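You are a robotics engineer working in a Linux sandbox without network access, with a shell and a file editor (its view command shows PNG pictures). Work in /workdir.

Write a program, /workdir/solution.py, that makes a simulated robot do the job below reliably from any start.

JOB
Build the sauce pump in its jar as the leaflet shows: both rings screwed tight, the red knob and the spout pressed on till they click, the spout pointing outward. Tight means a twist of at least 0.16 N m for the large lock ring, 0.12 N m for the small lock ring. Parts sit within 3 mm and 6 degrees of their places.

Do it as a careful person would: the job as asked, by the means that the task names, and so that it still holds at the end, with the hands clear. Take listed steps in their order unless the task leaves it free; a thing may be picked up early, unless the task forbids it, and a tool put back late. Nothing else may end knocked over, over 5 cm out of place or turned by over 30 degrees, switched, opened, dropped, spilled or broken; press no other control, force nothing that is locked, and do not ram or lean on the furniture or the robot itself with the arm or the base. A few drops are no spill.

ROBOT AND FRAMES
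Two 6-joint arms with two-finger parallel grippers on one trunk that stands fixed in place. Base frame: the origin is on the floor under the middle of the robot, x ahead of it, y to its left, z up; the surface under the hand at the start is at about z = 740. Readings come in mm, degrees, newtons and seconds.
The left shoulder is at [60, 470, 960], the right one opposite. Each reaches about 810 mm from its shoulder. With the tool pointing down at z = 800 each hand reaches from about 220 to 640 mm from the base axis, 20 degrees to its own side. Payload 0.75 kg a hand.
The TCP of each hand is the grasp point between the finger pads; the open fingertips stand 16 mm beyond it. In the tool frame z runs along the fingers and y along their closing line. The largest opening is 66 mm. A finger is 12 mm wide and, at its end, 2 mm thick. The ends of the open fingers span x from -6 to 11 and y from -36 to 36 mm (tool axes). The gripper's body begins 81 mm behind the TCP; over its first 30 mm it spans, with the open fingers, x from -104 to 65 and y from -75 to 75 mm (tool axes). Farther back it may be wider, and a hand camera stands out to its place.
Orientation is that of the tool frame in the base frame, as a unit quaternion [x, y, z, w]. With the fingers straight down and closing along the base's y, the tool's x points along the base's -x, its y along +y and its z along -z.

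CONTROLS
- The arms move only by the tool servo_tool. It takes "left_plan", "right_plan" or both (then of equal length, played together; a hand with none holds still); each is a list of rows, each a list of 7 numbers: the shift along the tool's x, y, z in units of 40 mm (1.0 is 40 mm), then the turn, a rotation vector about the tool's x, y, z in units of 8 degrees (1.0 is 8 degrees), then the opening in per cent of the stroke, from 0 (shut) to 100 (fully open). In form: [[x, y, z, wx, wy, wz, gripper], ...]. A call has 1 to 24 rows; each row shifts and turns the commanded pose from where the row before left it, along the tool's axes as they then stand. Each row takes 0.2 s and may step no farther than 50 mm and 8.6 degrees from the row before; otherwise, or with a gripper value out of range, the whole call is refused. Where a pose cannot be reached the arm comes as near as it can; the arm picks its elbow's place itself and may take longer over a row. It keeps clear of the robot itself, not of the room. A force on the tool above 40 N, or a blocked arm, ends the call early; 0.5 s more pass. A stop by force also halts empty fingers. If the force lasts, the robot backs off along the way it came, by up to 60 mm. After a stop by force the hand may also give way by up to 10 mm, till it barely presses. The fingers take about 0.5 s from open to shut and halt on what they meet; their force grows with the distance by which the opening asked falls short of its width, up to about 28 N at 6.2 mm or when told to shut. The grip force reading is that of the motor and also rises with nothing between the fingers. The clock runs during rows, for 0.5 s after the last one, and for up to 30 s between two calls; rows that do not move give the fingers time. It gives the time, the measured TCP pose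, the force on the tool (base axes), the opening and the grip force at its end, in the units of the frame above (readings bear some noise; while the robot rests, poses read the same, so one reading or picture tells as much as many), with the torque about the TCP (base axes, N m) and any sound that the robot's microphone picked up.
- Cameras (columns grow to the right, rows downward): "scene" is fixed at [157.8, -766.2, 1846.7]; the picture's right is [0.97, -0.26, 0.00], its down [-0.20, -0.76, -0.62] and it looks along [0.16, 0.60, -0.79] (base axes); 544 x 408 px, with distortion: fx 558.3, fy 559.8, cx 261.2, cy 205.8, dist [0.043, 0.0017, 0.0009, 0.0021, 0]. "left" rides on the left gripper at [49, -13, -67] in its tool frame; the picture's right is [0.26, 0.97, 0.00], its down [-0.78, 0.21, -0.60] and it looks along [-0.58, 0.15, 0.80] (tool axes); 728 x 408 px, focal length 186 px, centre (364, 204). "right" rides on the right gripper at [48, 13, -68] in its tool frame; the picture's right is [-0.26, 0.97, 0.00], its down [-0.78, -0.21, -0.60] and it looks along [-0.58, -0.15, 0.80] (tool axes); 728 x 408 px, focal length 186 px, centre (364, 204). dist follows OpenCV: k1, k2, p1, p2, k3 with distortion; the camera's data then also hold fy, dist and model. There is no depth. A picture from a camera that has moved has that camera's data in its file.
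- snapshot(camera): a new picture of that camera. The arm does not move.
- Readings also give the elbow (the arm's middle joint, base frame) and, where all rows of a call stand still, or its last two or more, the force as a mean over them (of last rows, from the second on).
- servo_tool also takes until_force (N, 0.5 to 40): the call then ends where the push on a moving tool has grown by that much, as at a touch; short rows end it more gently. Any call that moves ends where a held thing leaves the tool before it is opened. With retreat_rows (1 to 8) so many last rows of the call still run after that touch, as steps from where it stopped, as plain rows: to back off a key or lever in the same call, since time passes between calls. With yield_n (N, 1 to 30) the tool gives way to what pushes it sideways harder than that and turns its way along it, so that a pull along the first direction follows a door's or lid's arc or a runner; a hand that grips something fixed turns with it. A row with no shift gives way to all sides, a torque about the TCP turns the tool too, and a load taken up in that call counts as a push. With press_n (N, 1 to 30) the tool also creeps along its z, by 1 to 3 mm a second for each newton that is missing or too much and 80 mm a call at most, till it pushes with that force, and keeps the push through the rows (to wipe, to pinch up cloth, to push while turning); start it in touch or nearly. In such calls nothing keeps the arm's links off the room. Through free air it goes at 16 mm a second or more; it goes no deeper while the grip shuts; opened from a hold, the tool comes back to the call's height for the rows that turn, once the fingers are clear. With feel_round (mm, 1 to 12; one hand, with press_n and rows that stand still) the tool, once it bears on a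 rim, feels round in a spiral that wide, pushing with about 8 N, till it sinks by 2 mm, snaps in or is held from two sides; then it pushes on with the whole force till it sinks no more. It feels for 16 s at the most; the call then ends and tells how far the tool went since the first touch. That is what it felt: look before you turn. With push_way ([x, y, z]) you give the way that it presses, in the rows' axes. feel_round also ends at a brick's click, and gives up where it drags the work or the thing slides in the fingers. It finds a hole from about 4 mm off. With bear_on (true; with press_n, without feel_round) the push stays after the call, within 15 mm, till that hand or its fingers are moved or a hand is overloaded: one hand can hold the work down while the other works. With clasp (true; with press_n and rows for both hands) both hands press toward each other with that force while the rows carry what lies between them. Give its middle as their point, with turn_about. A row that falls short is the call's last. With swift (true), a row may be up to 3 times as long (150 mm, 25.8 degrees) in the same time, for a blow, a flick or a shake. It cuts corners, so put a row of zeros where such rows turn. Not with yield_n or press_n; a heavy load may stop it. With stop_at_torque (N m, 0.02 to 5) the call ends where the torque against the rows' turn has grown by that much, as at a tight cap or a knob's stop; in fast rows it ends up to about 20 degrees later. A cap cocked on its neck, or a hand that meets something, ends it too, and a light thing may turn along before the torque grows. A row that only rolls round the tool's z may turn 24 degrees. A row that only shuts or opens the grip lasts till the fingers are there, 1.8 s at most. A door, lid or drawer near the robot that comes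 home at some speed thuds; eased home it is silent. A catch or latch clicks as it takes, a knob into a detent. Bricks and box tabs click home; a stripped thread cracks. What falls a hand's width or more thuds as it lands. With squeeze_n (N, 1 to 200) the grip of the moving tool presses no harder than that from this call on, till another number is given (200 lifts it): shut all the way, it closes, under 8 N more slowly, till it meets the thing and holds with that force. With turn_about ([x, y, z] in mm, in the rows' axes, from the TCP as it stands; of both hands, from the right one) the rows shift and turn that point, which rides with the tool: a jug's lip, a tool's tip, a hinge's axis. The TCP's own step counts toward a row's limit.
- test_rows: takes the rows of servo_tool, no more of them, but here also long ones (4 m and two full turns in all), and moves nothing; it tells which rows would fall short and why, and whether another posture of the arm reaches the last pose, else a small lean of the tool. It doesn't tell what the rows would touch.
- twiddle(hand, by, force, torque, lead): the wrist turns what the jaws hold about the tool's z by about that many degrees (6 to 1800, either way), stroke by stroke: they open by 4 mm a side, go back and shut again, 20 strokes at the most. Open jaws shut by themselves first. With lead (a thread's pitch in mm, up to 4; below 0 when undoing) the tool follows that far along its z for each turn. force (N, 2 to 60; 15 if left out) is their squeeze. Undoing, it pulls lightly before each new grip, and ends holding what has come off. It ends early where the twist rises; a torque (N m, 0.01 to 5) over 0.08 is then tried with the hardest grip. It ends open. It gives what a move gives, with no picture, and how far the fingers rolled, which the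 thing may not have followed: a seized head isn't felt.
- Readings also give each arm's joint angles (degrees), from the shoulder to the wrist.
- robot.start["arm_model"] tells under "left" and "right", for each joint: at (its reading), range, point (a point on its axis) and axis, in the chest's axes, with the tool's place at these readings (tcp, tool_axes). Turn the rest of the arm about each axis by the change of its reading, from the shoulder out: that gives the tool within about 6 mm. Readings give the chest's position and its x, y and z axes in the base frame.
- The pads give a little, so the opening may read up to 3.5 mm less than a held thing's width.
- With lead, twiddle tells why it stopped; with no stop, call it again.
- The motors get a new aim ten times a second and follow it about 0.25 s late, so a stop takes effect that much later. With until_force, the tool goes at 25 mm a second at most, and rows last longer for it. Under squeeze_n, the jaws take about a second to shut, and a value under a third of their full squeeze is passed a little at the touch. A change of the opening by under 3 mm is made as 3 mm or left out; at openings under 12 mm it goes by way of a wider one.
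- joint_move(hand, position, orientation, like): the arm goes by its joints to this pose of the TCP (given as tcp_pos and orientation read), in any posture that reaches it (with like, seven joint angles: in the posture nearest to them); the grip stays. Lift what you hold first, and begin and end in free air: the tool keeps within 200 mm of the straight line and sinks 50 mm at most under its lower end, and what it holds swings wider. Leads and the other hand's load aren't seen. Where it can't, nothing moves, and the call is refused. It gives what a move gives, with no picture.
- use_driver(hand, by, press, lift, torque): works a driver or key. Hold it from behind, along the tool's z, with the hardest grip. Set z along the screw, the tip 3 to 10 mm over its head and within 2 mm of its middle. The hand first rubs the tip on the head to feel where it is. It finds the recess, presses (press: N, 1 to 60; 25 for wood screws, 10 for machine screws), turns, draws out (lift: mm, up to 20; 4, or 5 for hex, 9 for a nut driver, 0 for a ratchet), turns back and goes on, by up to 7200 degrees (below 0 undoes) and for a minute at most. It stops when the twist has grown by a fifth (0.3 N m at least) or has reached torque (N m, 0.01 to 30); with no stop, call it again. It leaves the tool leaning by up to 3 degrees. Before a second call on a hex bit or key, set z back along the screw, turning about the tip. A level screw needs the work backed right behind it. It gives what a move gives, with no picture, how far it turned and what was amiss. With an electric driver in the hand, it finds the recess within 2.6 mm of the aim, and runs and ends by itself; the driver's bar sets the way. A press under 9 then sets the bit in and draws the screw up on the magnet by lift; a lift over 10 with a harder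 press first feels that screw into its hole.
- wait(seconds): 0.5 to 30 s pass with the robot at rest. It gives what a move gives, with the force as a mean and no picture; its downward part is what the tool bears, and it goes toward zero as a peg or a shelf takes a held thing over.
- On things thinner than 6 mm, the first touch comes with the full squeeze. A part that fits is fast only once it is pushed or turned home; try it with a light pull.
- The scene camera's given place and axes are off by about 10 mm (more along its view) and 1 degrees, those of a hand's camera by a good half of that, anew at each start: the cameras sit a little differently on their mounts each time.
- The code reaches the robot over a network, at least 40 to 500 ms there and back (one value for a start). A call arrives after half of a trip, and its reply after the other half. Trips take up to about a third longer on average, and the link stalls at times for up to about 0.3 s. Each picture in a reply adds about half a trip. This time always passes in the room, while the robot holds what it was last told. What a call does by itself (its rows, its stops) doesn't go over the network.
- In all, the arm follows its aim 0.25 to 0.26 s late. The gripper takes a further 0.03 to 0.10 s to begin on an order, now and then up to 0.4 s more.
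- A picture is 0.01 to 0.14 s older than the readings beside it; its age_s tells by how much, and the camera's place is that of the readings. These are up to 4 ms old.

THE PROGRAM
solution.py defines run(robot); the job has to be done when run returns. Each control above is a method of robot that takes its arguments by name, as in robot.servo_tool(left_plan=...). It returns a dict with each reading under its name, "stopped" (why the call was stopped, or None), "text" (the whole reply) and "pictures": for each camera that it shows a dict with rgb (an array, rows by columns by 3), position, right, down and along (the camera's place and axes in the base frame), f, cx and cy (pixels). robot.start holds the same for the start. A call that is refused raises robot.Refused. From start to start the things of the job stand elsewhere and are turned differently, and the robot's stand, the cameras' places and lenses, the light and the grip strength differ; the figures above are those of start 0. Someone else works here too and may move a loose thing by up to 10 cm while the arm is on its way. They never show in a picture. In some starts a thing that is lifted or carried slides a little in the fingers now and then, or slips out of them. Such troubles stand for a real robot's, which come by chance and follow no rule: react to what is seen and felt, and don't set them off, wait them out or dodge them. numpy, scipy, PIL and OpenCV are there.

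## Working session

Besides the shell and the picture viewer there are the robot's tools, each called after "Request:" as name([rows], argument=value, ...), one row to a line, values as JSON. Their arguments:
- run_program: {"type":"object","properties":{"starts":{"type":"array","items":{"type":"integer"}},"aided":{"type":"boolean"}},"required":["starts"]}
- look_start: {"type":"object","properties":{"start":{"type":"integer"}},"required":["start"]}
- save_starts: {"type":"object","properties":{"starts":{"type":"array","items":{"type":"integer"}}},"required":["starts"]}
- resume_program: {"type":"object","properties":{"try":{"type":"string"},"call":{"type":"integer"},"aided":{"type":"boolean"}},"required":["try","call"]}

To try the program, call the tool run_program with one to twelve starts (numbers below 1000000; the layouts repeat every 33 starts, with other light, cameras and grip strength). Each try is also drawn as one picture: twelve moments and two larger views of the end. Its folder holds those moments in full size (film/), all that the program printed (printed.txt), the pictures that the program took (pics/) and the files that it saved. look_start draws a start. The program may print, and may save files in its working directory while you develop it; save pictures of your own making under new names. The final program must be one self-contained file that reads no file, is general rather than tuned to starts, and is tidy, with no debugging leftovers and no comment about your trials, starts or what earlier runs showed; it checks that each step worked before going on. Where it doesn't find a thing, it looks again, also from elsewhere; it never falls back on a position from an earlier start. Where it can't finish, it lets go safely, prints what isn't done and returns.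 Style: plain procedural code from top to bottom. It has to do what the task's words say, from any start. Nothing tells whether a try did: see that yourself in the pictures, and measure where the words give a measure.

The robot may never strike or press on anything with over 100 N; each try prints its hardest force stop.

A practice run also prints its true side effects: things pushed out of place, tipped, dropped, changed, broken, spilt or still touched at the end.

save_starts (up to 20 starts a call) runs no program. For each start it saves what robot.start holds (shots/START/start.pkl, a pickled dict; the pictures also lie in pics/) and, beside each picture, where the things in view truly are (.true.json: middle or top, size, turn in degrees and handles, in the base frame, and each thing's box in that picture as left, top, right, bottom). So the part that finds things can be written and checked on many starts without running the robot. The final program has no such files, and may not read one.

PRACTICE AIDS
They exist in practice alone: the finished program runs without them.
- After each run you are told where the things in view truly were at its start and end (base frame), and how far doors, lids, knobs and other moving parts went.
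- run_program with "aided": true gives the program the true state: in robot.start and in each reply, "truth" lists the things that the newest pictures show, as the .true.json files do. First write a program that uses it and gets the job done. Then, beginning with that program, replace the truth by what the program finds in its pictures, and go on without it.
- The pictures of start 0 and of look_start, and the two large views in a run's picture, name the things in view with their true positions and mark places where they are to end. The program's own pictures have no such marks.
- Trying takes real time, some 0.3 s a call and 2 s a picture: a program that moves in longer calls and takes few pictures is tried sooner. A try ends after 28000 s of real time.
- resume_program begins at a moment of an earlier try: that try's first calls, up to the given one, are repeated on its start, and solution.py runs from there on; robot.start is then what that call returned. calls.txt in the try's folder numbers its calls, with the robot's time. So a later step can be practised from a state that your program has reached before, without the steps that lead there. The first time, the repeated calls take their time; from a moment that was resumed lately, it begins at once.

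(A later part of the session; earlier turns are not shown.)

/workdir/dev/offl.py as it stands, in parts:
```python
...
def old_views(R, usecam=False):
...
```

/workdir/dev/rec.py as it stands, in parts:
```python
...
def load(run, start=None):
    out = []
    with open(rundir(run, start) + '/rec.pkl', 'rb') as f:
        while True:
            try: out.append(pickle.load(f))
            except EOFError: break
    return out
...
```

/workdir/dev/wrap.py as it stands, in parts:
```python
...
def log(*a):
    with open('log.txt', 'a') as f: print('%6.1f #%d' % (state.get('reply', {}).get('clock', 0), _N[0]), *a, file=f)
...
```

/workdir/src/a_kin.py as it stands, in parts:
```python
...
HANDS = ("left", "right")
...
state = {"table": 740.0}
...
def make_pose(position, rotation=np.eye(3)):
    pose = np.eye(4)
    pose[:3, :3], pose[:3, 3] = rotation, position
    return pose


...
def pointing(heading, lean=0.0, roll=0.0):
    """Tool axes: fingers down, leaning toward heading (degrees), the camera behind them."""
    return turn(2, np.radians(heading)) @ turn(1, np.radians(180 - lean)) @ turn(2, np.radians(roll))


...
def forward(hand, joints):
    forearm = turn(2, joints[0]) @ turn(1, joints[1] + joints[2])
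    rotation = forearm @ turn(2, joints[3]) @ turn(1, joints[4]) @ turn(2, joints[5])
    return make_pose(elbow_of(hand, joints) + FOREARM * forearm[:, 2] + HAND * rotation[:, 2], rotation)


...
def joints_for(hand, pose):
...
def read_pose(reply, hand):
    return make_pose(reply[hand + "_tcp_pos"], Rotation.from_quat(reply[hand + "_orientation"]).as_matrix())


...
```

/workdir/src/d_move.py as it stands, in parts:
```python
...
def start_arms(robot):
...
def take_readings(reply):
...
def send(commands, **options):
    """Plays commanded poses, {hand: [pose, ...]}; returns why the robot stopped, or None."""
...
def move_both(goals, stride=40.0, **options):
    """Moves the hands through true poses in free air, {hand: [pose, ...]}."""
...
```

```bash
cd /workdir && cat src/d_move.py dev/wrap.py dev/build.sh dev/rec.py dev/offl.py dev/layouts.py dev/e5.py
```

```text
# ---------------------------------------------------------------- moving

def start_arms(robot):
    state["robot"] = robot
    for hand in HANDS:
        pose = read_pose(robot.start, hand)
        mount = inverse(pose) @ camera_pose(robot.start["pictures"][hand])
        shoulder = np.add(robot.start["arm_model"][hand]["point"][1], robot.start["chest position"])
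        play = np.radians([0.12, 0.55, 0.42, 0.3, 0.25, 0.15])
        arms[hand].update({"shoulder": shoulder, "offsets": np.zeros(6), "mount": mount, "given mount": mount,
                           "command": pose, "opening": STROKE, "way": np.ones(6), "lag": np.array([-play, play]),
                           "load": None})
    take_readings(robot.start)


def take_readings(reply):
    for hand in HANDS:
        arms[hand]["joints"] = joints_for(hand, read_pose(reply, hand))
        arms[hand]["width"] = reply[hand + "_grip_width"]
        arms[hand]["force"] = np.array(reply[hand + "_wrist_force"])
    state["reply"] = reply
    return reply


def forget_command(hand):
    """After a stop, or a call that steers by itself, the command lies at the measured pose."""
    arm = arms[hand]
    arm["command"] = forward(hand, arm["joints"])
    arm["lag"] = arm["lag"] - arm["lag"].mean(0)


def rows_through(hand, poses):
    rows, last = [], arms[hand]["command"]
    for pose in poses:
        step = inverse(last) @ pose
        spin = Rotation.from_matrix(step[:3, :3]).as_rotvec()
        count = int(max(np.linalg.norm(step[:3, 3]) / 48, np.degrees(np.linalg.norm(spin)) / 8.3)) + 1
        for k in range(count):
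            shift = Rotation.from_rotvec(-spin * k / count).apply(step[:3, 3] / count)
            rows.append([*(shift / 40).tolist(), *(np.degrees(spin) / 8 / count).tolist(),
                         float(100 * arms[hand]["opening"] / STROKE)])
        last = pose
    return rows


def send(commands, **options):
    """Plays commanded poses, {hand: [pose, ...]}; returns why the robot stopped, or None."""
    rows = {hand: rows_through(hand, poses) for hand, poses in commands.items()}
    length = max(map(len, rows.values()))
    for own in rows.values():
        own += [[0.0] * 6 + own[-1][6:]] * (length - len(own))
    for first in range(0, length, 24):
        plans = {hand + "_plan": own[first:first + 24] for hand, own in rows.items()}
        reply = take_readings(state["robot"].servo_tool(**plans, **options))
        if reply["stopped"] or "out of reach" in reply["text"]:
            for hand in commands:
                forget_command(hand)
            return reply["stopped"] or "out of reach"
    for hand, poses in commands.items():
        arms[hand]["command"] = poses[-1]
    return None


def joints_along(hand, start, goal, stride):
    """True joint angles on the straight way from one pose to another; the wrist rolls within its range."""
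    first, last = joints_for(hand, start), joints_for(hand, goal)
    swing = np.degrees(Rotation.from_matrix(start[:3, :3].T @ goal[:3, :3]).magnitude())
    count = int(max(np.linalg.norm(goal[:3, 3] - start[:3, 3]) / stride, swing / 7.5, abs(last - first)[5] / 0.2)) + 1
    path = []
    for share in np.arange(1, count + 1) / count:
        blend = start + share * (goal - start)
        fingers = unit(blend[:3, 2])
        joints = joints_for(hand, make_pose(blend[:3, 3], np.outer(fingers, UP)))
        joints[5] = first[5] + share * (last[5] - first[5])
        path.append(joints)
    return path


def commands_along(hand, goals, stride):
    """Commanded poses that lead each joint by its friction lag, whichever way it turns."""
    arm, commands = arms[hand], []
    before, start = arm["joints"], true_pose(hand)
    for goal in goals:
        for joints in joints_along(hand, start, goal, stride):
            joints = joints - arm["offsets"]
            moving = abs(joints - before) > np.radians([0.025, 0.025, 0.035, 0.07, 0.07, 0.15])
            arm["way"] = np.where(moving, np.sign(joints - before), arm["way"])
            before = np.where(moving, joints, before)
            led = joints + np.where(arm["way"] > 0, arm["lag"][1], arm["lag"][0])
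            led[2] = max(led[2], ELBOW_OFFSET + 0.08)
            commands.append(forward(hand, led))
        start = goal
    return commands


def learn_lag(hand, before, way_before, goal):
    arm = arms[hand]
    lag = joints_for(hand, arm["command"]) - arm["joints"]
    wanted = (joints_for(hand, goal) - arm["offsets"] - before) * arm["way"]
    went = abs(arm["joints"] - before)
    for j in range(6):
        side = int(arm["way"][j] > 0)
        stuck = went[j] < np.radians(0.02)
        if stuck and wanted[j] < np.radians(0.04):
            continue
        change = lag[j] + stuck * arm["way"][j] * np.radians(0.06) - arm["lag"][side, j]
        if arm["way"][j] == way_before[j] and not stuck or went[j] > np.radians(3):
            arm["lag"][:, j] += change
        else:
            arm["lag"][side, j] += change
            band = np.clip(arm["lag"][1, j] - arm["lag"][0, j], np.radians(0.1), np.radians(2))
            arm["lag"][1 - side, j] = arm["lag"][side, j] - arm["way"][j] * band


def move_both(goals, stride=40.0, **options):
    """Moves the hands through true poses in free air, {hand: [pose, ...]}."""
    before = {hand: (arms[hand]["joints"], arms[hand]["way"]) for hand in goals}
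    commands = {hand: commands_along(hand, poses, stride) for hand, poses in goals.items()}
    stopped = send({hand: poses + poses[-1:] for hand, poses in commands.items()}, **options)
    if not stopped:
        for hand, poses in goals.items():
            learn_lag(hand, *before[hand], poses[-1])
    return stopped


def move(hand, *goals, stride=40.0, **options):
    return move_both({hand: goals}, stride, **options)


def pose_miss(hand, goal):
    miss = inverse(goal) @ true_pose(hand)
    return np.linalg.norm(miss[:3, 3]), np.degrees(Rotation.from_matrix(miss[:3, :3]).magnitude())


def settle(hand, goal, within=0.5, tries=6):
    """Repeats a move until the hand rests at its goal; returns how far off it is."""
    for _ in range(tries):
        distance, angle = pose_miss(hand, goal)
        if distance < within and angle < within or move(hand, goal, stride=20):
            break
    return pose_miss(hand, goal)[0]


def set_opening(hand, opening, rows=2, **options):
    arms[hand]["opening"] = float(np.clip(opening, 0, STROKE))
    send({hand: [arms[hand]["command"]] * rows}, **options)
    return arms[hand]["width"]


def look(hand):
    picture = state["robot"].snapshot(camera=hand)["pictures"][hand]
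    rotation = camera_pose(picture)[:3, :3] @ arms[hand]["given mount"][:3, :3].T
    joints = joints_for(hand, make_pose(state["reply"][hand + "_tcp_pos"], rotation))
    return place_view({"hand": hand, "rgb": np.asarray(picture["rgb"]), "f": picture["f"], "joints": joints,
                       "centre": np.array([picture["cx"], picture["cy"]]) - 0.5, "width": arms[hand]["width"]})


# Hand poses of the first look round: x, y to the hand's own side, height, heading toward the middle, lean.
SURVEY = [(300, 400, 190, 0, 0), (490, 450, 185, 90, 0), (430, 290, 185, 60, 35), (430, 110, 185, 120, 0),
          (300, 120, 200, 40, 0), (300, 150, 185, -20, 30), (480, 150, 185, -80, 0), (490, 260, 190, -20, 25),
          (500, 420, 185, 10, 35), (380, 350, 260, -40, 15)]


def survey():
    views = []
    for k in range(len(SURVEY)):
        goals = {}
        for hand, side, ahead in (("left", 1, 5), ("right", -1, 0)):
            x, y, height, heading, lean = SURVEY[(k + ahead) % len(SURVEY)]
            goals[hand] = [make_pose([x, side * y, state["table"] + height], pointing(-side * heading, lean))]
        move_both(goals)
        views += [look(hand) for hand in HANDS]
    return views


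import pickle as _pk, time as _time, traceback as _tb
np.set_printoptions(precision=2, suppress=True, linewidth=200)
def log(*a):
    with open('log.txt', 'a') as f: print('%6.1f #%d' % (state.get('reply', {}).get('clock', 0), _N[0]), *a, file=f)
_N = [0]; _T = {}; TAG = ['']
def _keep(r, name, kw):
    d = dict(r); d['tag'] = TAG[0]; d['call'] = (name, kw); d['n'] = _N[0]
    d['arms'] = {h: {k: v for k, v in arms[h].items() if k in ('offsets', 'mount', 'given mount', 'command', 'shoulder', 'lag', 'way')} for h in HANDS}
    with open('rec.pkl', 'ab') as f: _pk.dump(d, f)
    seen = set()
    for t in r.get('truth') or []:
        n = t['name'] + (' 2' if t['name'] in seen else ''); seen.add(t['name']); _T[n] = t
class _Proxy:
    def __init__(s, robot):
        s._r = robot; s.start = robot.start; s.Refused = robot.Refused; _keep(robot.start, 'start', {})
    def __getattr__(s, name):
        def call(**kw):
            r = getattr(s._r, name)(**kw); _N[0] += 1; _keep(r, name, kw)
            extra = [l for l in r['text'].split('\n') if l and not l.startswith(('left_', 'right_', 'clock', 'chest', 'left joints', 'right joints'))]
            if name != 'snapshot' and (extra or r['stopped']): log('   >>', name, r['stopped'], extra)
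            return r
        return call
def run(robot):
    t = _time.time()
    try: main(_Proxy(robot))
    except Exception:
        log(_tb.format_exc()); print(_tb.format_exc()[-600:])
    log('real time', round(_time.time() - t))
#!/bin/sh
cd /workdir; cat src/[a-y]_*.py dev/wrap.py "$1" > solution.py; python3 -m py_compile solution.py
import pickle, glob, numpy as np, cv2
def rundir(run, start=None):
    return sorted(glob.glob(f'/workdir/runs/{run:03d}_start{"*" if start is None else start}'))[0]
def load(run, start=None):
    out = []
    with open(rundir(run, start) + '/rec.pkl', 'rb') as f:
        while True:
            try: out.append(pickle.load(f))
            except EOFError: break
    return out
def pics(recs):
    return [(r['tag'], c, p, r) for r in recs for c, p in r['pictures'].items()]
def montage(ims, cols, path, scale=1, labels=None):
    ims = [cv2.resize(i, None, fx=scale, fy=scale, interpolation=cv2.INTER_CUBIC) if scale != 1 else i.copy() for i in ims]
    h = max(i.shape[0] for i in ims); w = max(i.shape[1] for i in ims)
    W = np.zeros((h * -(-len(ims) // cols), w * cols, 3), np.uint8)
    for k, i in enumerate(ims):
        i = np.ascontiguousarray(i)
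        if labels: cv2.putText(i, str(labels[k]), (3, 14), 0, 0.5, (255, 255, 0), 1)
        W[k // cols * h:k // cols * h + i.shape[0], k % cols * w:k % cols * w + i.shape[1]] = i
    cv2.imwrite(path, W[..., ::-1])
import sys, time; sys.path.insert(0,'/workdir/dev')
from rec import *
import glob
for _f in sorted(glob.glob('/workdir/src/[a-y]_*.py')): exec(compile(open(_f).read(),_f,'exec'),globals())
np.set_printoptions(precision=2, suppress=True, linewidth=200)
def old_views(R, usecam=False):
    out=[]; last=None
    for h in HANDS:
        arms[h].update(shoulder=np.array([60.,470 if h=='left' else -470,960]),offsets=np.zeros(6))
        arms[h]['given mount']=arms[h]['mount']=inverse(read_pose(R[0],h))@camera_pose(R[0]['pictures'][h])
        ms=[inverse(read_pose(R[i-1],h))@camera_pose(r['pictures'][h]) for i,r in enumerate(R) if i and h in r['pictures'] and 'clock' in R[i-1]]
        arms[h]['given mount']=arms[h]['mount']=make_pose(np.median([m[:3,3] for m in ms],0),Rotation.from_matrix([m[:3,:3] for m in ms]).mean().as_matrix())
    for r in R:
        if 'clock' in r: last=r
        for h,p in r['pictures'].items():
            if h=='scene': continue
            T=camera_pose(p)@inverse(arms[h]['given mount'])
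            if not usecam: T[:3,3]=last[h+'_tcp_pos']
            out.append(place_view(dict(hand=h,rgb=p['rgb'],f=p['f'],centre=np.array([p['cx']-.5,p['cy']-.5]),joints=joints_for(h,T),tag=r['tag'],truth=r.get('truth'),width=last[h+'_grip_width'])))
    return out
def check_marks(V,truth):
    E=[]
    for t in truth:
        if t['name'] not in ('portion collar','plunger knob','guide bush'): continue
        c=np.array(t['centre']); c[2]=np.mean(t['foot_top_z']); A=np.zeros((3,3));b=np.zeros(3);n=0
        for v in V:
            im=v['rgb'].astype(float); r,g,bl=im[...,0],im[...,1],im[...,2]
            m={'portion collar':(r>g*1.02)&(g>bl*1.9)&(g>r*.6)&(r>60),'plunger knob':(r>1.7*g)&(r>50),'guide bush':(bl>g*1.15)&(bl>1.5*r)&(bl>30)}[t['name']]
            u=project(v,c); k,lab,st,ce=cv2.connectedComponentsWithStats(m.astype(np.uint8))
            if k<2 or not(30<u[0]<700 and 20<u[1]<150): continue
            i=1+np.argmin(np.linalg.norm(ce[1:]-u,axis=1))
            if np.linalg.norm(ce[i]-u)>5 or st[i,4]<40: continue
            d=v['pose'][:3,:3]@pixel_rays(v,st[i,:2]+st[i,2:4]/2-.5); P=np.eye(3)-np.outer(d,d); A+=P;b+=P@v['pose'][:3,3];n+=1
        if n>3: E.append(np.linalg.solve(A,b)-c)
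    return np.array(E)
import json, numpy as np
def layout(s):
    seen={}
    for c in ['scene','left','right']:
        for th in json.load(open(f'/workdir/shots/{s%33}/pics/000_{c}.true.json'))['things']:
            seen[(th['name'],tuple(th['centre']))]=th
    out={}
    for k,th in seen.items():
        n=k[0]
        if n in out: n+=' 2'
        out[n]=th
    return out
def main(robot):
    start_arms(robot)
    h = 'right'
    move('left', make_pose([300, 450, 950], pointing(0)))
    move(h, make_pose([360, -30, 930], pointing(40)))
    J = [0, 1, 3, 4, 5, 6]
    c0 = joints_for(h, arms[h]['command'])
    def show(tag, c):
        log(tag, 'c', np.degrees(c - c0), 'q', np.degrees(arms[h]['joints'] - c0), 'read', np.array(state['reply'][h + '_joint angles'])[J], arms[h]['force'])
    show('init', c0)
    for k in range(2): take_readings(robot.wait(seconds=1)); show('wait', c0)
    c = c0.copy()
    for j, steps in ((2, [.3] * 4 + [-.3] * 6 + [0, 1.5, 0, 0]), (1, [.4] * 3 + [-.4] * 7 + [0, 2.5, 0, 0]), (4, [.2] * 4 + [-.2] * 5), (0, [.1] * 4 + [-.1] * 6)):
        for d in steps:
            c[j] += np.radians(d)
            if d: send({h: [forward(h, c)]})
            else: take_readings(robot.wait(seconds=1))
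            show('%d %4.1f' % (j, d), c)
```

```bash
cd /workdir && cat runs/009_start0/log.txt | cut -c1-230; python3 - <<'E'
import sys; sys.path.insert(0,'dev')
from rec import *
R=load(9)
print(R[5]['text'])
print(R[5].keys())
E
```

```text
   4.5 #2 init c [0. 0. 0. 0. 0. 0.] q [-0.36 -0.38  0.38  0.09  0.41  0.19] read [55.5 38.8 56.6 -0.2 84.9 15.7] [-3.  -5.4 -0.2]
   6.1 #3 wait c [0. 0. 0. 0. 0. 0.] q [-0.36 -0.44  0.48  0.11  0.22  0.19] read [55.5 38.8 56.5 -0.2 84.9 15.7] [-2.4 -4.7 -0.2]
   7.7 #4 wait c [0. 0. 0. 0. 0. 0.] q [-0.37 -0.37  0.35  0.11  0.27  0.19] read [55.5 38.9 56.5 -0.2 84.9 15.7] [-3.3 -3.4  0.2]
   8.4 #5 2  0.3 c [0.  0.  0.3 0.  0.  0. ] q [-0.35 -0.24  0.28  0.02  0.27  0.07] read [55.5 39.  56.4 -0.2 84.8 15.6] [-0.8 -2.3  0.7]
   9.2 #6 2  0.3 c [0.  0.  0.6 0.  0.  0. ] q [-0.23 -0.26  0.78 -0.17 -0.07  0.21] read [55.6 39.  56.9 -0.4 84.5 15.6] [-1.8 -4.5 -0.6]
  10.0 #7 2  0.3 c [0.  0.  0.9 0.  0.  0. ] q [-0.18 -0.1   0.7  -0.13  0.11  0.14] read [55.6 39.  57.  -0.4 84.6 15.6] [0.7 1.9 1.2]
  10.7 #8 2  0.3 c [0.  0.  1.2 0.  0.  0. ] q [-0.2  -0.07  0.75 -0.09  0.27  0.12] read [55.6 39.1 57.  -0.4 84.8 15.6] [-0.8 -1.4  0. ]
  11.5 #9 2 -0.3 c [0.  0.  0.9 0.  0.  0. ] q [-0.1  -0.02  0.73 -0.18  0.32  0.23] read [55.7 39.1 57.  -0.4 84.8 15.7] [-3.1 -4.9 -0.9]
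  12.3 #10 2 -0.3 c [0.  0.  0.6 0.  0.  0. ] q [-0.12 -0.07  0.56 -0.13  0.22  0.21] read [55.7 39.1 56.7 -0.4 84.8 15.7] [1.  0.2 1.5]
  13.0 #11 2 -0.3 c [0.  0.  0.3 0.  0.  0. ] q [-0.12 -0.05  0.02 -0.14  0.32  0.2 ] read [55.7 39.3 56.  -0.4 85.  15.7] [-4.1 -5.8 -1.1]
  13.8 #12 2 -0.3 c [ 0.  0. -0.  0.  0.  0.] q [-0.13  0.05 -0.18 -0.11  0.26  0.19] read [55.7 39.3 56.  -0.4 84.9 15.7] [ 0.6 -1.  -0.1]
  14.6 #13 2 -0.3 c [ 0.   0.  -0.3  0.   0.   0. ] q [-0.12  0.05 -0.31 -0.09  0.23  0.2 ] read [55.7 39.3 55.8 -0.4 84.9 15.7] [-3.7 -4.1 -1.1]
  15.3 #14 2 -0.3 c [ 0.   0.  -0.6  0.   0.   0. ] q [-0.09  0.08 -0.79 -0.2   0.34  0.24] read [55.7 39.3 55.4 -0.4 84.9 15.7] [-3.1 -5.3 -1.7]
  16.9 #15 2  0.0 c [ 0.   0.  -0.6  0.   0.   0. ] q [-0.08  0.12 -0.89 -0.2   0.4   0.25] read [55.7 39.3 55.4 -0.4 84.9 15.7] [-3.3 -5.  -1.7]
  17.6 #16 2  1.5 c [0.  0.  0.9 0.  0.  0. ] q [-0.1   0.15 -0.04 -0.1   0.44  0.23] read [55.7 39.3 56.2 -0.4 84.9 15.7] [1.8 1.4 1. ]
  19.2 #17 2  0.0 c [0.  0.  0.9 0.  0.  0. ] q [-0.05  0.15  0.05 -0.19  0.41  0.28] read [55.7 39.3 56.3 -0.4 84.9 15.7] [1.4 2.4 1.3]
  20.8 #18 2  0.0 c [0.  0.  0.9 0.  0.  0. ] q [-0.05  0.13  0.2  -0.19  0.28  0.28] read [55.7 39.3 56.3 -0.4 84.9 15.7] [0.8 2.  2.3]
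  21.5 #19 1  0.4 c [0.  0.4 0.9 0.  0.  0. ] q [-0.09  0.43  0.21 -0.08  0.32  0.23] read [55.7 39.6 56.4 -0.4 84.9 15.7] [-2.9 -5.1  0.3]
  22.3 #20 1  0.4 c [0.  0.8 0.9 0.  0.  0. ] q [-0.1   0.85  0.12 -0.07  0.41  0.22] read [55.7 40.  56.3 -0.3 84.9 15.7] [-1.1 -2.5  0.7]
  23.1 #21 1  0.4 c [0.  1.2 0.9 0.  0.  0. ] q [-0.07  1.16  0.17 -0.03  0.29  0.25] read [55.7 40.3 56.3 -0.3 84.9 15.7] [-1.4 -1.7  0.3]
  23.9 #22 1 -0.4 c [0.  0.8 0.9 0.  0.  0. ] q [-0.08  1.18  0.16 -0.03  0.29  0.24] read [55.7 40.4 56.3 -0.3 84.9 15.7] [0.3 1.5 0.5]
  24.6 #23 1 -0.4 c [0.  0.4 0.9 0.  0.  0. ] q [-0.07  1.24  0.12 -0.05  0.42  0.25] read [55.7 40.4 56.4 -0.3 84.9 15.7] [2.6 3.7 1.2]
  25.5 #24 1 -0.4 c [0.  0.  0.9 0.  0.  0. ] q [-0.12  1.08  0.42 -0.08  0.45  0.2 ] read [55.7 40.3 56.4 -0.4 85.2 15.7] [ 0.6  0.6 -1.1]
  26.2 #25 1 -0.4 c [ 0.  -0.4  0.9  0.   0.   0. ] q [-0.07  1.17  0.21 -0.31  0.44  0.28] read [55.7 40.3 56.4 -0.5 85.  15.8] [5.4 7.4 0.3]
  27.1 #26 1 -0.4 c [ 0.  -0.8  0.9  0.   0.   0. ] q [-0.07  1.05  0.13 -0.24  0.74  0.27] read [55.8 40.3 56.3 -0.5 85.4 15.8] [ 3.5  2.9 -1.3]
  27.9 #27 1 -0.4 c [ 0.  -1.2  0.9  0.   0.   0. ] q [-0.12  0.62  0.2  -0.14  0.46  0.21] read [55.8 39.9 56.3 -0.5 85.1 15.8] [ 1.2  2.3 -1.9]
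  28.7 #28 1 -0.4 c [ 0.  -1.6  0.9  0.   0.   0. ] q [-0.09 -0.02  0.05 -0.19  0.58  0.24] read [55.8 39.1 56.4 -0.5 85.  15.8] [5.9 7.7 1.1]
  30.2 #29 1  0.0 c [ 0.  -1.6  0.9  0.   0.   0. ] q [-0.09 -0.08  0.14 -0.19  0.55  0.23] read [55.8 39.  56.5 -0.5 85.  15.8] [4.2 6.9 0.5]
  31.0 #30 1  2.5 c [0.  0.9 0.9 0.  0.  0. ] q [-0.03  0.75  0.38 -0.32  0.28  0.31] read [55.8 40.  56.5 -0.5 84.9 15.8] [-3.  -4.1 -0.3]
  32.5 #31 1  0.0 c [0.  0.9 0.9 0.  0.  0. ] q [-0.05  0.88  0.27 -0.26  0.36  0.29] read [55.8 40.1 56.5 -0.5 84.9 15.8] [-2.7 -3.   0.5]
  34.1 #32 1  0.0 c [0.  0.9 0.9 0.  0.  0. ] q [-0.05  0.88  0.29 -0.26  0.34  0.29] read [55.8 40.1 56.5 -0.5 84.9 15.8] [-2.4 -3.1  0.2]
  34.9 #33 4  0.2 c [0.  0.9 0.9 0.  0.2 0. ] q [-0.05  0.91  0.26 -0.26  0.34  0.29] read [55.8 40.1 56.5 -0.5 84.9 15.8] [0.6 1.1 1.4]
  35.6 #34 4  0.2 c [0.  0.9 0.9 0.  0.4 0. ] q [-0.08  1.01  0.35 -0.17  0.65  0.21] read [55.8 40.3 56.4 -0.5 85.3 15.8] [-1.  -0.6 -0.1]
  36.4 #35 4  0.2 c [0.  0.9 0.9 0.  0.6 0. ] q [-0.08  1.    0.39 -0.17  0.63  0.22] read [55.8 40.3 56.4 -0.5 85.3 15.8] [ 0.  -0.3  0.1]
  37.2 #36 4  0.2 c [0.  0.9 0.9 0.  0.8 0. ] q [-0.06  1.21  0.21 -0.12  1.26  0.22] read [55.8 40.3 56.5 -0.4 85.7 15.8] [-1.1 -2.6 -1.1]
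  38.0 #37 4 -0.2 c [0.  0.9 0.9 0.  0.6 0. ] q [-0.06  1.17  0.29 -0.12  1.22  0.23] read [55.8 40.3 56.5 -0.4 85.7 15.8] [ 0.6 -0.1  0.8]
  38.7 #38 4 -0.2 c [0.  0.9 0.9 0.  0.4 0. ] q [-0.08  1.13  0.55 -0.09  0.84  0.21] read [55.8 40.3 56.8 -0.4 85.4 15.8] [0.1 0.7 0.3]
  39.5 #39 4 -0.2 c [0.  0.9 0.9 0.  0.2 0. ] q [-0.04  1.14  0.4  -0.16  0.89  0.25] read [55.8 40.3 56.6 -0.4 85.4 15.8] [-2.9 -5.3 -1.5]
  40.2 #40 4 -0.2 c [0.  0.9 0.9 0.  0.  0. ] q [-0.04  1.19  0.28 -0.16  0.95  0.25] read [55.8 40.3 56.6 -0.4 85.4 15.8] [-1.6 -1.2  0.7]
  41.2 #41 4 -0.2 c [ 0.   0.9  0.9  0.  -0.2  0. ] q [-0.05  1.15  0.21 -0.13  0.9   0.23] read [55.8 40.3 56.4 -0.4 85.3 15.8] [-2.4 -3.8  0.1]
  42.0 #42 0  0.1 c [ 0.1  0.9  0.9  0.  -0.2  0. ] q [-0.06  1.16  0.36 -0.13  0.17 -0.09] read [55.8 40.3 56.5 -0.4 84.7 15.5] [2.7 3.8 1.3]
  42.8 #43 0  0.1 c [ 0.2  0.9  0.9  0.  -0.2  0. ] q [-0.06  1.17  0.37 -0.13  0.15 -0.09] read [55.8 40.3 56.5 -0.4 84.7 15.5] [ 0.  -1.   0.8]
  43.5 #44 0  0.1 c [ 0.3  0.9  0.9  0.  -0.2  0. ] q [ 0.07  1.18  0.31 -0.12  0.2  -0.11] read [55.9 40.3 56.6 -0.4 84.7 15.5] [-2.4 -2.8 -0.4]
  44.3 #45 0  0.1 c [ 0.4  0.9  0.9  0.  -0.2  0. ] q [ 0.09  1.17  0.32 -0.12  0.2  -0.09] read [56.  40.3 56.5 -0.4 84.7 15.5] [0.6 0.5 0.4]
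  45.1 #46 0 -0.1 c [ 0.3  0.9  0.9  0.  -0.2  0. ] q [ 0.09  1.18  0.34 -0.12  0.18 -0.09] read [56.  40.3 56.5 -0.4 84.7 15.5] [-0.7 -0.8 -0.3]
  45.8 #47 0 -0.1 c [ 0.2  0.9  0.9  0.  -0.2  0. ] q [ 0.09  1.18  0.34 -0.12  0.18 -0.09] read [56.  40.4 56.5 -0.4 84.7 15.5] [-1.1 -1.1  0.3]
  46.6 #48 0 -0.1 c [ 0.1  0.9  0.9  0.  -0.2  0. ] q [ 0.09  1.18  0.34 -0.12  0.18 -0.09] read [56.  40.4 56.5 -0.4 84.7 15.5] [1.  1.7 0.6]
  47.4 #49 0 -0.1 c [ 0.   0.9  0.9  0.  -0.2  0. ] q [ 0.09  1.18  0.35 -0.12  0.16 -0.09] read [56.  40.4 56.5 -0.4 84.7 15.5] [0.3 0.8 1.2]
  48.1 #50 0 -0.1 c [-0.1  0.9  0.9  0.  -0.2  0. ] q [ 0.05  1.25  0.23 -0.15  0.38  0.13] read [55.9 40.4 56.6 -0.5 84.8 15.6] [-3.6 -4.4 -1.2]
  48.9 #51 0 -0.1 c [-0.2  0.9  0.9  0.  -0.2  0. ] q [ 0.02  1.27  0.19 -0.15  0.39  0.09] read [55.9 40.4 56.5 -0.5 84.8 15.6] [-2.3 -3.2 -0.8]
  48.9 #51 real time 33
clock: 8.4
left_tcp_pos: [297.3, 449.8, 948.0]
left_orientation: [-0.001, 1.0, -0.01, 0.001]
left_wrist_force: [1.8, 0.0, -0.2]
left_moment: [0.02, 0.09, -0.01]
left_grip_width: 65.9
left_finger_force: 0.0
left_joint angles: [3.9, -18.6, 0.0, 131.3, 1.2, 67.2, 3.6]
left_elbow: [21.1, 473.0, 1262.9]
right_tcp_pos: [362.7, -31.5, 927.8]
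right_orientation: [-0.341, 0.94, -0.003, 0.0]
right_wrist_force: [-0.8, -2.3, 0.7]
right_moment: [-0.06, 0.07, -0.01]
right_grip_width: 65.9
right_finger_force: 0.0
right_joint angles: [55.5, 39.0, 0.0, 56.4, -0.2, 84.8, 15.6]
right_elbow: [192.9, -275.9, 1156.1]
right joints allow a turn about the tool's z of: [160.0, -190.0]
chest position: [0.0, -0.0, 960.0]
chest axes: [[1.0, 0.0, 0.0], [0.0, 1.0, 0.0], [0.0, 0.0, 1.0]]
dict_keys(['stopped', 'text', 'clock', 'left_tcp_pos', 'left_orientation', 'left_wrist_force', 'left_moment', 'left_grip_width', 'left_finger_force', 'left_joint angles', 'left_elbow', 'right_tcp_pos', 'right_orientation', 'right_wrist_force', 'right_moment', 'right_grip_width', 'right_finger_force', 'right_joint angles', 'right_elbow', "right joints allow a turn about the tool's z of", 'chest position', 'chest axes', 'pictures', 'tag', 'call', 'n', 'arms'])
```

```bash
cd /workdir && cat > dev/t1.py <<'E'
from offl import *
R=load(9)
old_views(R)
h='right'
def jac(q):
    T=forward(h,q); J=np.zeros((6,6))
    for j in range(6):
        d=np.zeros(6); d[j]=1e-5; T2=forward(h,q+d)
        J[:3,j]=(T2[:3,3]-T[:3,3])/1e-5/1000; J[3:,j]=Rotation.from_matrix(T2[:3,:3]@T[:3,:3].T).as_rotvec()/1e-5
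    return J
c=None
for i,r in enumerate(R[2:],2):
    q=np.radians(np.array(r[h+'_joint angles'])[[0,1,3,4,5,6]])
    qq=joints_for(h,read_pose(r,h))
    cmd=R[i+1]['arms'][h]['command'] if i+1<len(R) else cmd
    c=joints_for(h,cmd)
    tau=jac(qq).T@np.r_[r[h+'_wrist_force'],r[h+'_moment']]
    if i==2: print(np.degrees(q),np.degrees(qq))
    print(i,r['call'][0][:5],'c-q',np.degrees(c-q),'tau',tau, 'left',r['left_tcp_pos'],r['left_joint angles'])
E
python3 dev/t1.py
```

```text
numpy/_core/fromnumeric.py:3860: RuntimeWarning: Mean of empty slice.
  return _methods._mean(a, axis=axis, dtype=dtype,
numpy/_core/_methods.py:144: RuntimeWarning: invalid value encountered in scalar divide
  ret = ret.dtype.type(ret / rcount)
Traceback (most recent call last):
  File "/workdir/dev/t1.py", line 3, in <module>
    old_views(R)
    ~~~~~~~~~^^^
  File "/workdir/dev/offl.py", line 12, in old_views
    arms[h]['given mount']=arms[h]['mount']=make_pose(np.median([m[:3,3] for m in ms],0),Rotation.from_matrix([m[:3,:3] for m in ms]).mean().as_matrix())
                                                                                         ~~~~~~~~~~~~~~~~~~~~^^^^^^^^^^^^^^^^^^^^^^^^
  File "scipy/spatial/transform/_rotation.pyx", line 1128, in scipy.spatial.transform._rotation.Rotation.from_matrix
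ValueError: Expected `matrix` to have shape (3, 3) or (N, 3, 3), got (0,)
```

```bash
cd /workdir && sed -i 's/^old_views(R)/for h in HANDS: arms[h].update(shoulder=np.array([60.,470 if h=="left" else -470,960]),offsets=np.zeros(6))/' dev/t1.py && python3 dev/t1.py
```

```text
[55.5 38.8 56.6 -0.2 84.9 15.7] [55.47 38.7  56.66 -0.21 84.93 15.76]
2 servo c-q [ 0.33  0.27 -0.31 -0.1  -0.38 -0.14] tau [-0.3   0.44  1.6  -0.07  1.37 -0.02] left [297.7, 449.9, 948.2] [4.0, -18.5, 0.0, 131.2, 1.2, 67.2, 3.6]
3 wait c-q [ 0.33  0.27 -0.21 -0.1  -0.38 -0.14] tau [-0.38  0.4   1.39 -0.12  1.18  0.01] left [297.6, 449.9, 948.1] [3.9, -18.6, 0.0, 131.2, 1.2, 67.2, 3.6]
4 wait c-q [ 0.33  0.17 -0.21 -0.1  -0.38 -0.14] tau [0.41 0.13 1.1  0.19 1.03 0.01] left [297.4, 449.8, 948.1] [3.9, -18.6, 0.0, 131.3, 1.2, 67.2, 3.6]
5 servo c-q [ 0.33  0.07  0.19 -0.1  -0.28 -0.04] tau [-0.36 -0.21  0.42 -0.1   0.56  0.01] left [297.3, 449.8, 948.0] [3.9, -18.6, 0.0, 131.3, 1.2, 67.2, 3.6]
6 servo c-q [ 0.23  0.07 -0.01  0.1   0.02 -0.04] tau [-0.61  0.37  1.16 -0.18  0.83  0.04] left [297.3, 449.8, 948.0] [3.9, -18.6, 0.0, 131.3, 1.2, 67.2, 3.6]
7 servo c-q [ 0.23  0.07  0.19  0.1  -0.08 -0.04] tau [ 0.28 -0.54 -0.64  0.15 -0.22 -0.01] left [297.2, 449.8, 948.0] [3.9, -18.6, 0.0, 131.3, 1.2, 67.2, 3.6]
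8 servo c-q [ 0.23 -0.03  0.49  0.1  -0.28 -0.04] tau [-0.08 -0.01  0.31 -0.07  0.26  0.01] left [297.2, 449.8, 947.9] [3.9, -18.6, 0.0, 131.3, 1.2, 67.2, 3.6]
9 servo c-q [ 0.13 -0.03  0.19  0.1  -0.28 -0.14] tau [-0.07  0.63  1.55 -0.02  1.1  -0.04] left [297.1, 449.8, 947.9] [3.9, -18.6, 0.0, 131.3, 1.2, 67.2, 3.6]
10 servo c-q [ 0.13 -0.03  0.19  0.1  -0.28 -0.14] tau [-0.38 -0.73 -0.52 -0.18 -0.05 -0.  ] left [297.1, 449.8, 947.9] [3.9, -18.6, 0.0, 131.3, 1.2, 67.2, 3.6]
11 servo c-q [ 0.13 -0.23  0.59  0.1  -0.48 -0.14] tau [ 0.08  0.7   1.82  0.06  1.3  -0.03] left [297.1, 449.8, 947.9] [3.9, -18.6, 0.0, 131.3, 1.2, 67.2, 3.6]
12 servo c-q [ 0.13 -0.23  0.29  0.1  -0.38 -0.14] tau [-0.55  0.12  0.19 -0.19  0.15 -0.02] left [297.0, 449.8, 947.9] [3.9, -18.7, 0.0, 131.4, 1.2, 67.1, 3.6]
13 servo c-q [ 0.13 -0.23  0.19  0.1  -0.38 -0.14] tau [0.39 0.6  1.4  0.16 0.93 0.  ] left [297.0, 449.8, 947.9] [3.9, -18.7, 0.0, 131.4, 1.2, 67.1, 3.6]
14 servo c-q [ 0.13 -0.23  0.29  0.1  -0.38 -0.14] tau [-0.23  0.97  1.76 -0.05  1.11 -0.01] left [297.0, 449.8, 947.9] [3.9, -18.7, 0.0, 131.4, 1.2, 67.1, 3.6]
15 wait c-q [ 0.13 -0.23  0.29  0.1  -0.38 -0.14] tau [-0.07  0.99  1.75 -0.    1.1   0.01] left [296.9, 449.8, 947.8] [3.9, -18.7, 0.0, 131.4, 1.2, 67.1, 3.6]
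16 servo c-q [ 0.13 -0.23  0.99  0.1  -0.38 -0.14] tau [-0.37 -0.48 -0.67 -0.15 -0.31 -0.  ] left [296.9, 449.8, 947.8] [3.9, -18.7, 0.0, 131.4, 1.2, 67.1, 3.6]
17 wait c-q [ 0.13 -0.23  0.89  0.1  -0.38 -0.14] tau [ 0.1  -0.63 -0.86  0.   -0.39  0.01] left [296.9, 449.8, 947.7] [3.9, -18.7, 0.0, 131.4, 1.2, 67.1, 3.6]
18 wait c-q [ 0.13 -0.23  0.89  0.1  -0.38 -0.14] tau [ 0.26 -1.18 -1.05  0.1  -0.3  -0.01] left [296.9, 449.8, 947.7] [3.9, -18.7, 0.0, 131.4, 1.2, 67.1, 3.6]
19 servo c-q [ 0.13 -0.13  0.79  0.1  -0.38 -0.14] tau [-0.26 -0.03  1.17 -0.13  1.08  0.  ] left [296.9, 449.8, 947.7] [3.9, -18.7, 0.0, 131.4, 1.2, 67.1, 3.6]
20 servo c-q [ 0.13 -0.13  0.89 -0.   -0.38 -0.14] tau [-0.27 -0.27  0.41 -0.15  0.53  0.  ] left [296.9, 449.8, 947.8] [3.9, -18.7, 0.0, 131.4, 1.2, 67.1, 3.6]
21 servo c-q [ 0.13 -0.03  0.89 -0.   -0.38 -0.14] tau [ 0.09 -0.02  0.47  0.03  0.48  0.01] left [296.8, 449.8, 947.8] [3.9, -18.7, 0.0, 131.4, 1.2, 67.1, 3.6]
22 servo c-q [ 0.13 -0.53  0.89 -0.   -0.38 -0.14] tau [ 0.32 -0.26 -0.4   0.15 -0.21 -0.  ] left [296.8, 449.8, 947.8] [3.9, -18.7, 0.0, 131.4, 1.2, 67.1, 3.6]
23 servo c-q [ 0.13 -0.93  0.79 -0.   -0.38 -0.14] tau [-0.05 -0.71 -1.28 -0.03 -0.76  0.02] left [296.8, 449.8, 947.8] [3.9, -18.7, 0.0, 131.4, 1.2, 67.1, 3.6]
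24 servo c-q [ 0.13 -1.23  0.79  0.1  -0.68 -0.14] tau [-0.07  0.66  0.24 -0.01 -0.06 -0.01] left [296.8, 449.8, 947.8] [3.9, -18.8, 0.0, 131.4, 1.2, 67.1, 3.6]
25 servo c-q [ 0.13 -1.63  0.79  0.2  -0.48 -0.24] tau [-0.15 -0.43 -2.1  -0.02 -1.69  0.01] left [296.8, 449.8, 947.8] [3.9, -18.8, 0.0, 131.4, 1.2, 67.1, 3.6]
26 servo c-q [ 0.03 -2.03  0.89  0.2  -0.88 -0.24] tau [-0.65  0.53 -0.61 -0.22 -0.85 -0.01] left [296.8, 449.8, 947.8] [3.9, -18.8, 0.0, 131.5, 1.2, 67.1, 3.6]
27 servo c-q [ 0.03 -2.03  0.89  0.2  -0.58 -0.24] tau [ 0.18  0.77 -0.18  0.09 -0.66 -0.01] left [296.8, 449.8, 947.8] [3.9, -18.8, 0.0, 131.5, 1.2, 67.1, 3.6]
28 servo c-q [ 0.03 -1.63  0.79  0.2  -0.48 -0.24] tau [-0.25 -0.77 -2.4  -0.11 -1.8  -0.02] left [296.8, 449.8, 947.8] [3.9, -18.8, 0.0, 131.5, 1.2, 67.1, 3.6]
29 wait c-q [ 0.03 -1.53  0.69  0.2  -0.48 -0.24] tau [ 0.24 -0.44 -1.9   0.03 -1.52 -0.01] left [296.8, 449.8, 947.8] [3.9, -18.8, 0.0, 131.5, 1.2, 67.1, 3.6]
30 servo c-q [ 0.03 -0.03  0.69  0.2  -0.38 -0.24] tau [0.06 0.35 1.25 0.04 0.99 0.02] left [296.8, 449.8, 947.8] [3.9, -18.8, 0.0, 131.5, 1.2, 67.1, 3.6]
31 wait c-q [ 0.03 -0.13  0.69  0.2  -0.38 -0.24] tau [ 0.3  -0.09  0.8   0.14  0.81 -0.02] left [296.7, 449.8, 947.9] [3.9, -18.8, 0.0, 131.5, 1.2, 67.1, 3.6]
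32 wait c-q [ 0.03 -0.13  0.69  0.2  -0.38 -0.24] tau [ 0.12  0.06  0.86  0.07  0.79 -0.  ] left [296.7, 449.8, 947.9] [3.9, -18.8, 0.0, 131.5, 1.2, 67.1, 3.6]
33 servo c-q [ 0.03 -0.13  0.69  0.2  -0.18 -0.24] tau [ 0.11 -0.68 -0.59  0.02 -0.13 -0.04] left [296.7, 449.8, 947.9] [3.9, -18.8, 0.0, 131.5, 1.2, 67.1, 3.6]
34 servo c-q [ 0.03 -0.33  0.79  0.2  -0.38 -0.24] tau [ 0.27  0.07  0.25  0.03  0.18 -0.01] left [296.7, 449.8, 947.9] [3.9, -18.8, 0.0, 131.5, 1.2, 67.1, 3.6]
35 servo c-q [ 0.03 -0.33  0.79  0.2  -0.18 -0.24] tau [-0.1  -0.04  0.03 -0.05  0.05  0.01] left [296.7, 449.8, 947.9] [3.9, -18.8, 0.0, 131.5, 1.2, 67.1, 3.6]
36 servo c-q [ 0.03 -0.33  0.69  0.1  -0.38 -0.24] tau [-0.25  0.55  0.81 -0.2   0.39 -0.04] left [296.7, 449.8, 947.9] [3.9, -18.8, 0.0, 131.5, 1.2, 67.1, 3.6]
37 servo c-q [ 0.03 -0.33  0.69  0.1  -0.58 -0.24] tau [-0.27 -0.33 -0.18 -0.11  0.06 -0.02] left [296.7, 449.8, 947.9] [3.9, -18.8, 0.0, 131.5, 1.2, 67.1, 3.6]
38 servo c-q [ 0.03 -0.33  0.39  0.1  -0.48 -0.24] tau [ 0.16 -0.12 -0.17  0.07 -0.06  0.01] left [296.7, 449.8, 947.9] [3.9, -18.8, 0.0, 131.5, 1.2, 67.1, 3.6]
39 servo c-q [ 0.03 -0.33  0.59  0.1  -0.68 -0.24] tau [-0.32  0.95  1.73 -0.13  1.07  0.  ] left [296.7, 449.8, 948.0] [3.9, -18.8, 0.0, 131.5, 1.2, 67.1, 3.6]
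40 servo c-q [ 0.03 -0.33  0.59  0.1  -0.88 -0.24] tau [ 0.35 -0.14  0.38  0.14  0.53 -0.01] left [296.7, 449.8, 948.0] [3.9, -18.8, 0.0, 131.5, 1.2, 67.1, 3.6]
41 servo c-q [ 0.03 -0.33  0.79  0.1  -0.98 -0.24] tau [-0.07  0.22  1.1  -0.03  0.97 -0.02] left [296.7, 449.8, 948.0] [3.9, -18.8, 0.0, 131.5, 1.3, 67.1, 3.6]
42 servo c-q [ 0.13 -0.33  0.69  0.1  -0.38  0.06] tau [-0.05 -0.78 -1.36 -0.02 -0.8   0.01] left [296.7, 449.8, 948.0] [3.9, -18.8, 0.0, 131.5, 1.3, 67.1, 3.6]
43 servo c-q [ 0.23 -0.33  0.69  0.1  -0.38  0.06] tau [-0.3  -0.38 -0.03 -0.1   0.18 -0.  ] left [296.7, 449.8, 948.0] [3.9, -18.9, 0.0, 131.5, 1.3, 67.1, 3.6]
44 servo c-q [ 0.23 -0.33  0.59  0.1  -0.38  0.06] tau [ 0.27  0.32  0.92  0.08  0.67 -0.05] left [296.7, 449.8, 948.0] [3.9, -18.9, 0.0, 131.5, 1.3, 67.1, 3.6]
45 servo c-q [ 0.23 -0.33  0.69  0.1  -0.38  0.06] tau [-0.1  -0.24 -0.28 -0.03 -0.14 -0.01] left [296.7, 449.8, 948.0] [3.9, -18.9, 0.0, 131.5, 1.3, 67.1, 3.6]
46 servo c-q [ 0.13 -0.33  0.69  0.1  -0.38  0.06] tau [ 0.1   0.26  0.39  0.01  0.26 -0.03] left [296.7, 449.8, 948.0] [3.9, -18.9, 0.0, 131.5, 1.3, 67.1, 3.6]
47 servo c-q [ 0.03 -0.43  0.69  0.1  -0.38  0.06] tau [ 0.15 -0.09  0.27  0.04  0.3   0.  ] left [296.7, 449.8, 948.0] [3.9, -18.9, 0.0, 131.5, 1.3, 67.1, 3.6]
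48 servo c-q [-0.07 -0.43  0.69  0.1  -0.38  0.06] tau [ 0.1  -0.34 -0.57  0.03 -0.32 -0.03] left [296.7, 449.8, 948.1] [3.9, -18.9, 0.0, 131.5, 1.3, 67.1, 3.6]
49 servo c-q [-0.17 -0.43  0.69  0.1  -0.38  0.06] tau [ 0.14 -0.64 -0.51  0.03 -0.12 -0.03] left [296.7, 449.8, 948.1] [3.9, -18.9, 0.0, 131.5, 1.3, 67.1, 3.6]
50 servo c-q [-0.17 -0.43  0.59  0.2  -0.48 -0.04] tau [ 0.28  0.77  1.55  0.11  0.99 -0.02] left [296.7, 449.8, 948.1] [3.9, -18.9, 0.0, 131.5, 1.3, 67.1, 3.6]
51 servo c-q [-0.17 -0.43  0.69  0.2  -0.48 -0.04] tau [0.04 0.48 1.03 0.05 0.66 0.01] left [296.7, 449.8, 948.1] [3.9, -18.9, 0.0, 131.5, 1.3, 67.1, 3.6]
```

```bash
cd /workdir && cat > dev/e6.py <<'E'
def main(robot):
    start_arms(robot)
    rng = np.random.default_rng(0)
    J = [0, 1, 3, 4, 5, 6]
    def both(f):
        send({h: f(h) for h in HANDS})
    def show(tag):
        for h in HANDS:
            c = joints_for(h, G[h]); q = np.radians(state['reply'][h + '_joint angles'])[J]
            log(tag, h[0], 'dp', read_pose(state['reply'], h)[:3, 3] - G[h][:3, 3], 'q-c', np.degrees(q - c))
    for P in ([(380, 130, 900, -30), (380, -130, 850, 30)], [(350, 350, 850, 0), (420, -250, 960, 20)]):
        G = {h: make_pose(p[:3], pointing(p[3])) for h, p in zip(HANDS, P)}
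        move_both({h: [G[h]] for h in HANDS})
        Q = {h: joints_for(h, G[h]) for h in HANDS}
        def away():
            both(lambda h: [forward(h, Q[h] + np.radians(rng.uniform(-2, 2, 6)))] * 2)
        for k in range(5):
            away(); both(lambda h: [G[h]] * 2); show('plain')
        A = np.radians([0.5, 1.6, -1.3, 0.8, 0.8, 0.8])
        for k in range(5):
            away(); both(lambda h: [forward(h, Q[h] + A * (-1) ** i * (1 - i / 12)) for i in range(13)] + [G[h]]); show('dith1')
        for k in range(5):
            away(); both(lambda h: [forward(h, Q[h] + A * (-1) ** (i // 2) * (1 - (i // 2) / 10)) for i in range(21)] + [G[h]]); show('dith2')
        for k in range(5):
            away(); both(lambda h: [forward(h, Q[h] - A * s) for s in (2, 2, 2, 1.5, 1, .6, .3, .1, 0, 0)]); show('oneway')
        for k in range(3):
            take_readings(robot.wait(seconds=4)); show('wait')
E
dev/build.sh dev/e6.py
```

```text
(no output)
```

Request:
run_program(starts=[0], aided=true)

```text
start 0: the program ran to its end; ended at 189 s after 88 calls; force stops 0; side effects: none; picture: runs/010_start0/film.png
truly, at the start (base frame, mm): pump jar middle [326.0, 63.0, 796.0], turned -179.0 degrees; pump body middle [553.0, 246.0, 806.0], turned -177.0 degrees; large valve ball middle [491.0, -47.0, 749.0], turned -145.0 degrees; small valve ball middle [345.0, -59.0, 747.0], turned 137.0 degrees; pump spring middle [559.0, 462.0, 762.0], turned -37.0 degrees; piston rod middle [482.0, 350.0, 798.0], turned 99.0 degrees; pump lid middle [322.0, 214.0, 751.0], turned -93.0 degrees; guide bush middle [326.0, 357.0, 751.0], turned -18.0 degrees; portion collar middle [317.0, -120.0, 745.0], turned -129.0 degrees; portion collar middle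 [259.0, -238.0, 745.0], turned 151.0 degrees; large lock ring middle [582.0, -180.0, 754.0], turned -37.0 degrees; small lock ring middle [380.0, -142.0, 747.0], turned -59.0 degrees; plunger knob middle [594.0, -111.0, 751.0], turned 93.0 degrees; pump spout middle [529.0, -1.0, 751.0], turned 6.0 degrees; drying block middle [505.0, -170.0, 750.0], turned -90.0 degrees; wooden grip middle [430.0, 460.0, 780.0], turned 90.0 degrees
truly, at the end (base frame, mm): pump jar middle [326.0, 63.0, 796.0], turned -179.0 degrees; pump body middle [553.0, 246.0, 806.0], turned -177.0 degrees; small valve ball middle [345.0, -59.0, 747.0], turned 137.0 degrees; pump spring middle [559.0, 462.0, 762.0], turned -37.0 degrees; piston rod middle [482.0, 350.0, 798.0], turned 99.0 degrees; pump lid middle [322.0, 214.0, 751.0], turned -93.0 degrees; guide bush middle [326.0, 357.0, 751.0], turned -18.0 degrees; portion collar middle [317.0, -120.0, 745.0], turned -129.0 degrees; portion collar middle [259.0, -238.0, 745.0], turned 151.0 degrees; large lock ring middle [582.0, -180.0, 754.0], turned -37.0 degrees; small lock ring middle [380.0, -142.0, 747.0], turned -59.0 degrees; plunger knob middle [594.0, -111.0, 751.0], turned 93.0 degrees; pump spout middle [529.0, -1.0, 751.0], turned 6.0 degrees; wooden grip middle [430.0, 460.0, 780.0], turned 90.0 degrees; end knob middle [340.0, 480.0, 750.0], turned 90.0 degrees; drying block middle [505.0, -170.0, 750.0], turned -90.0 degrees
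```

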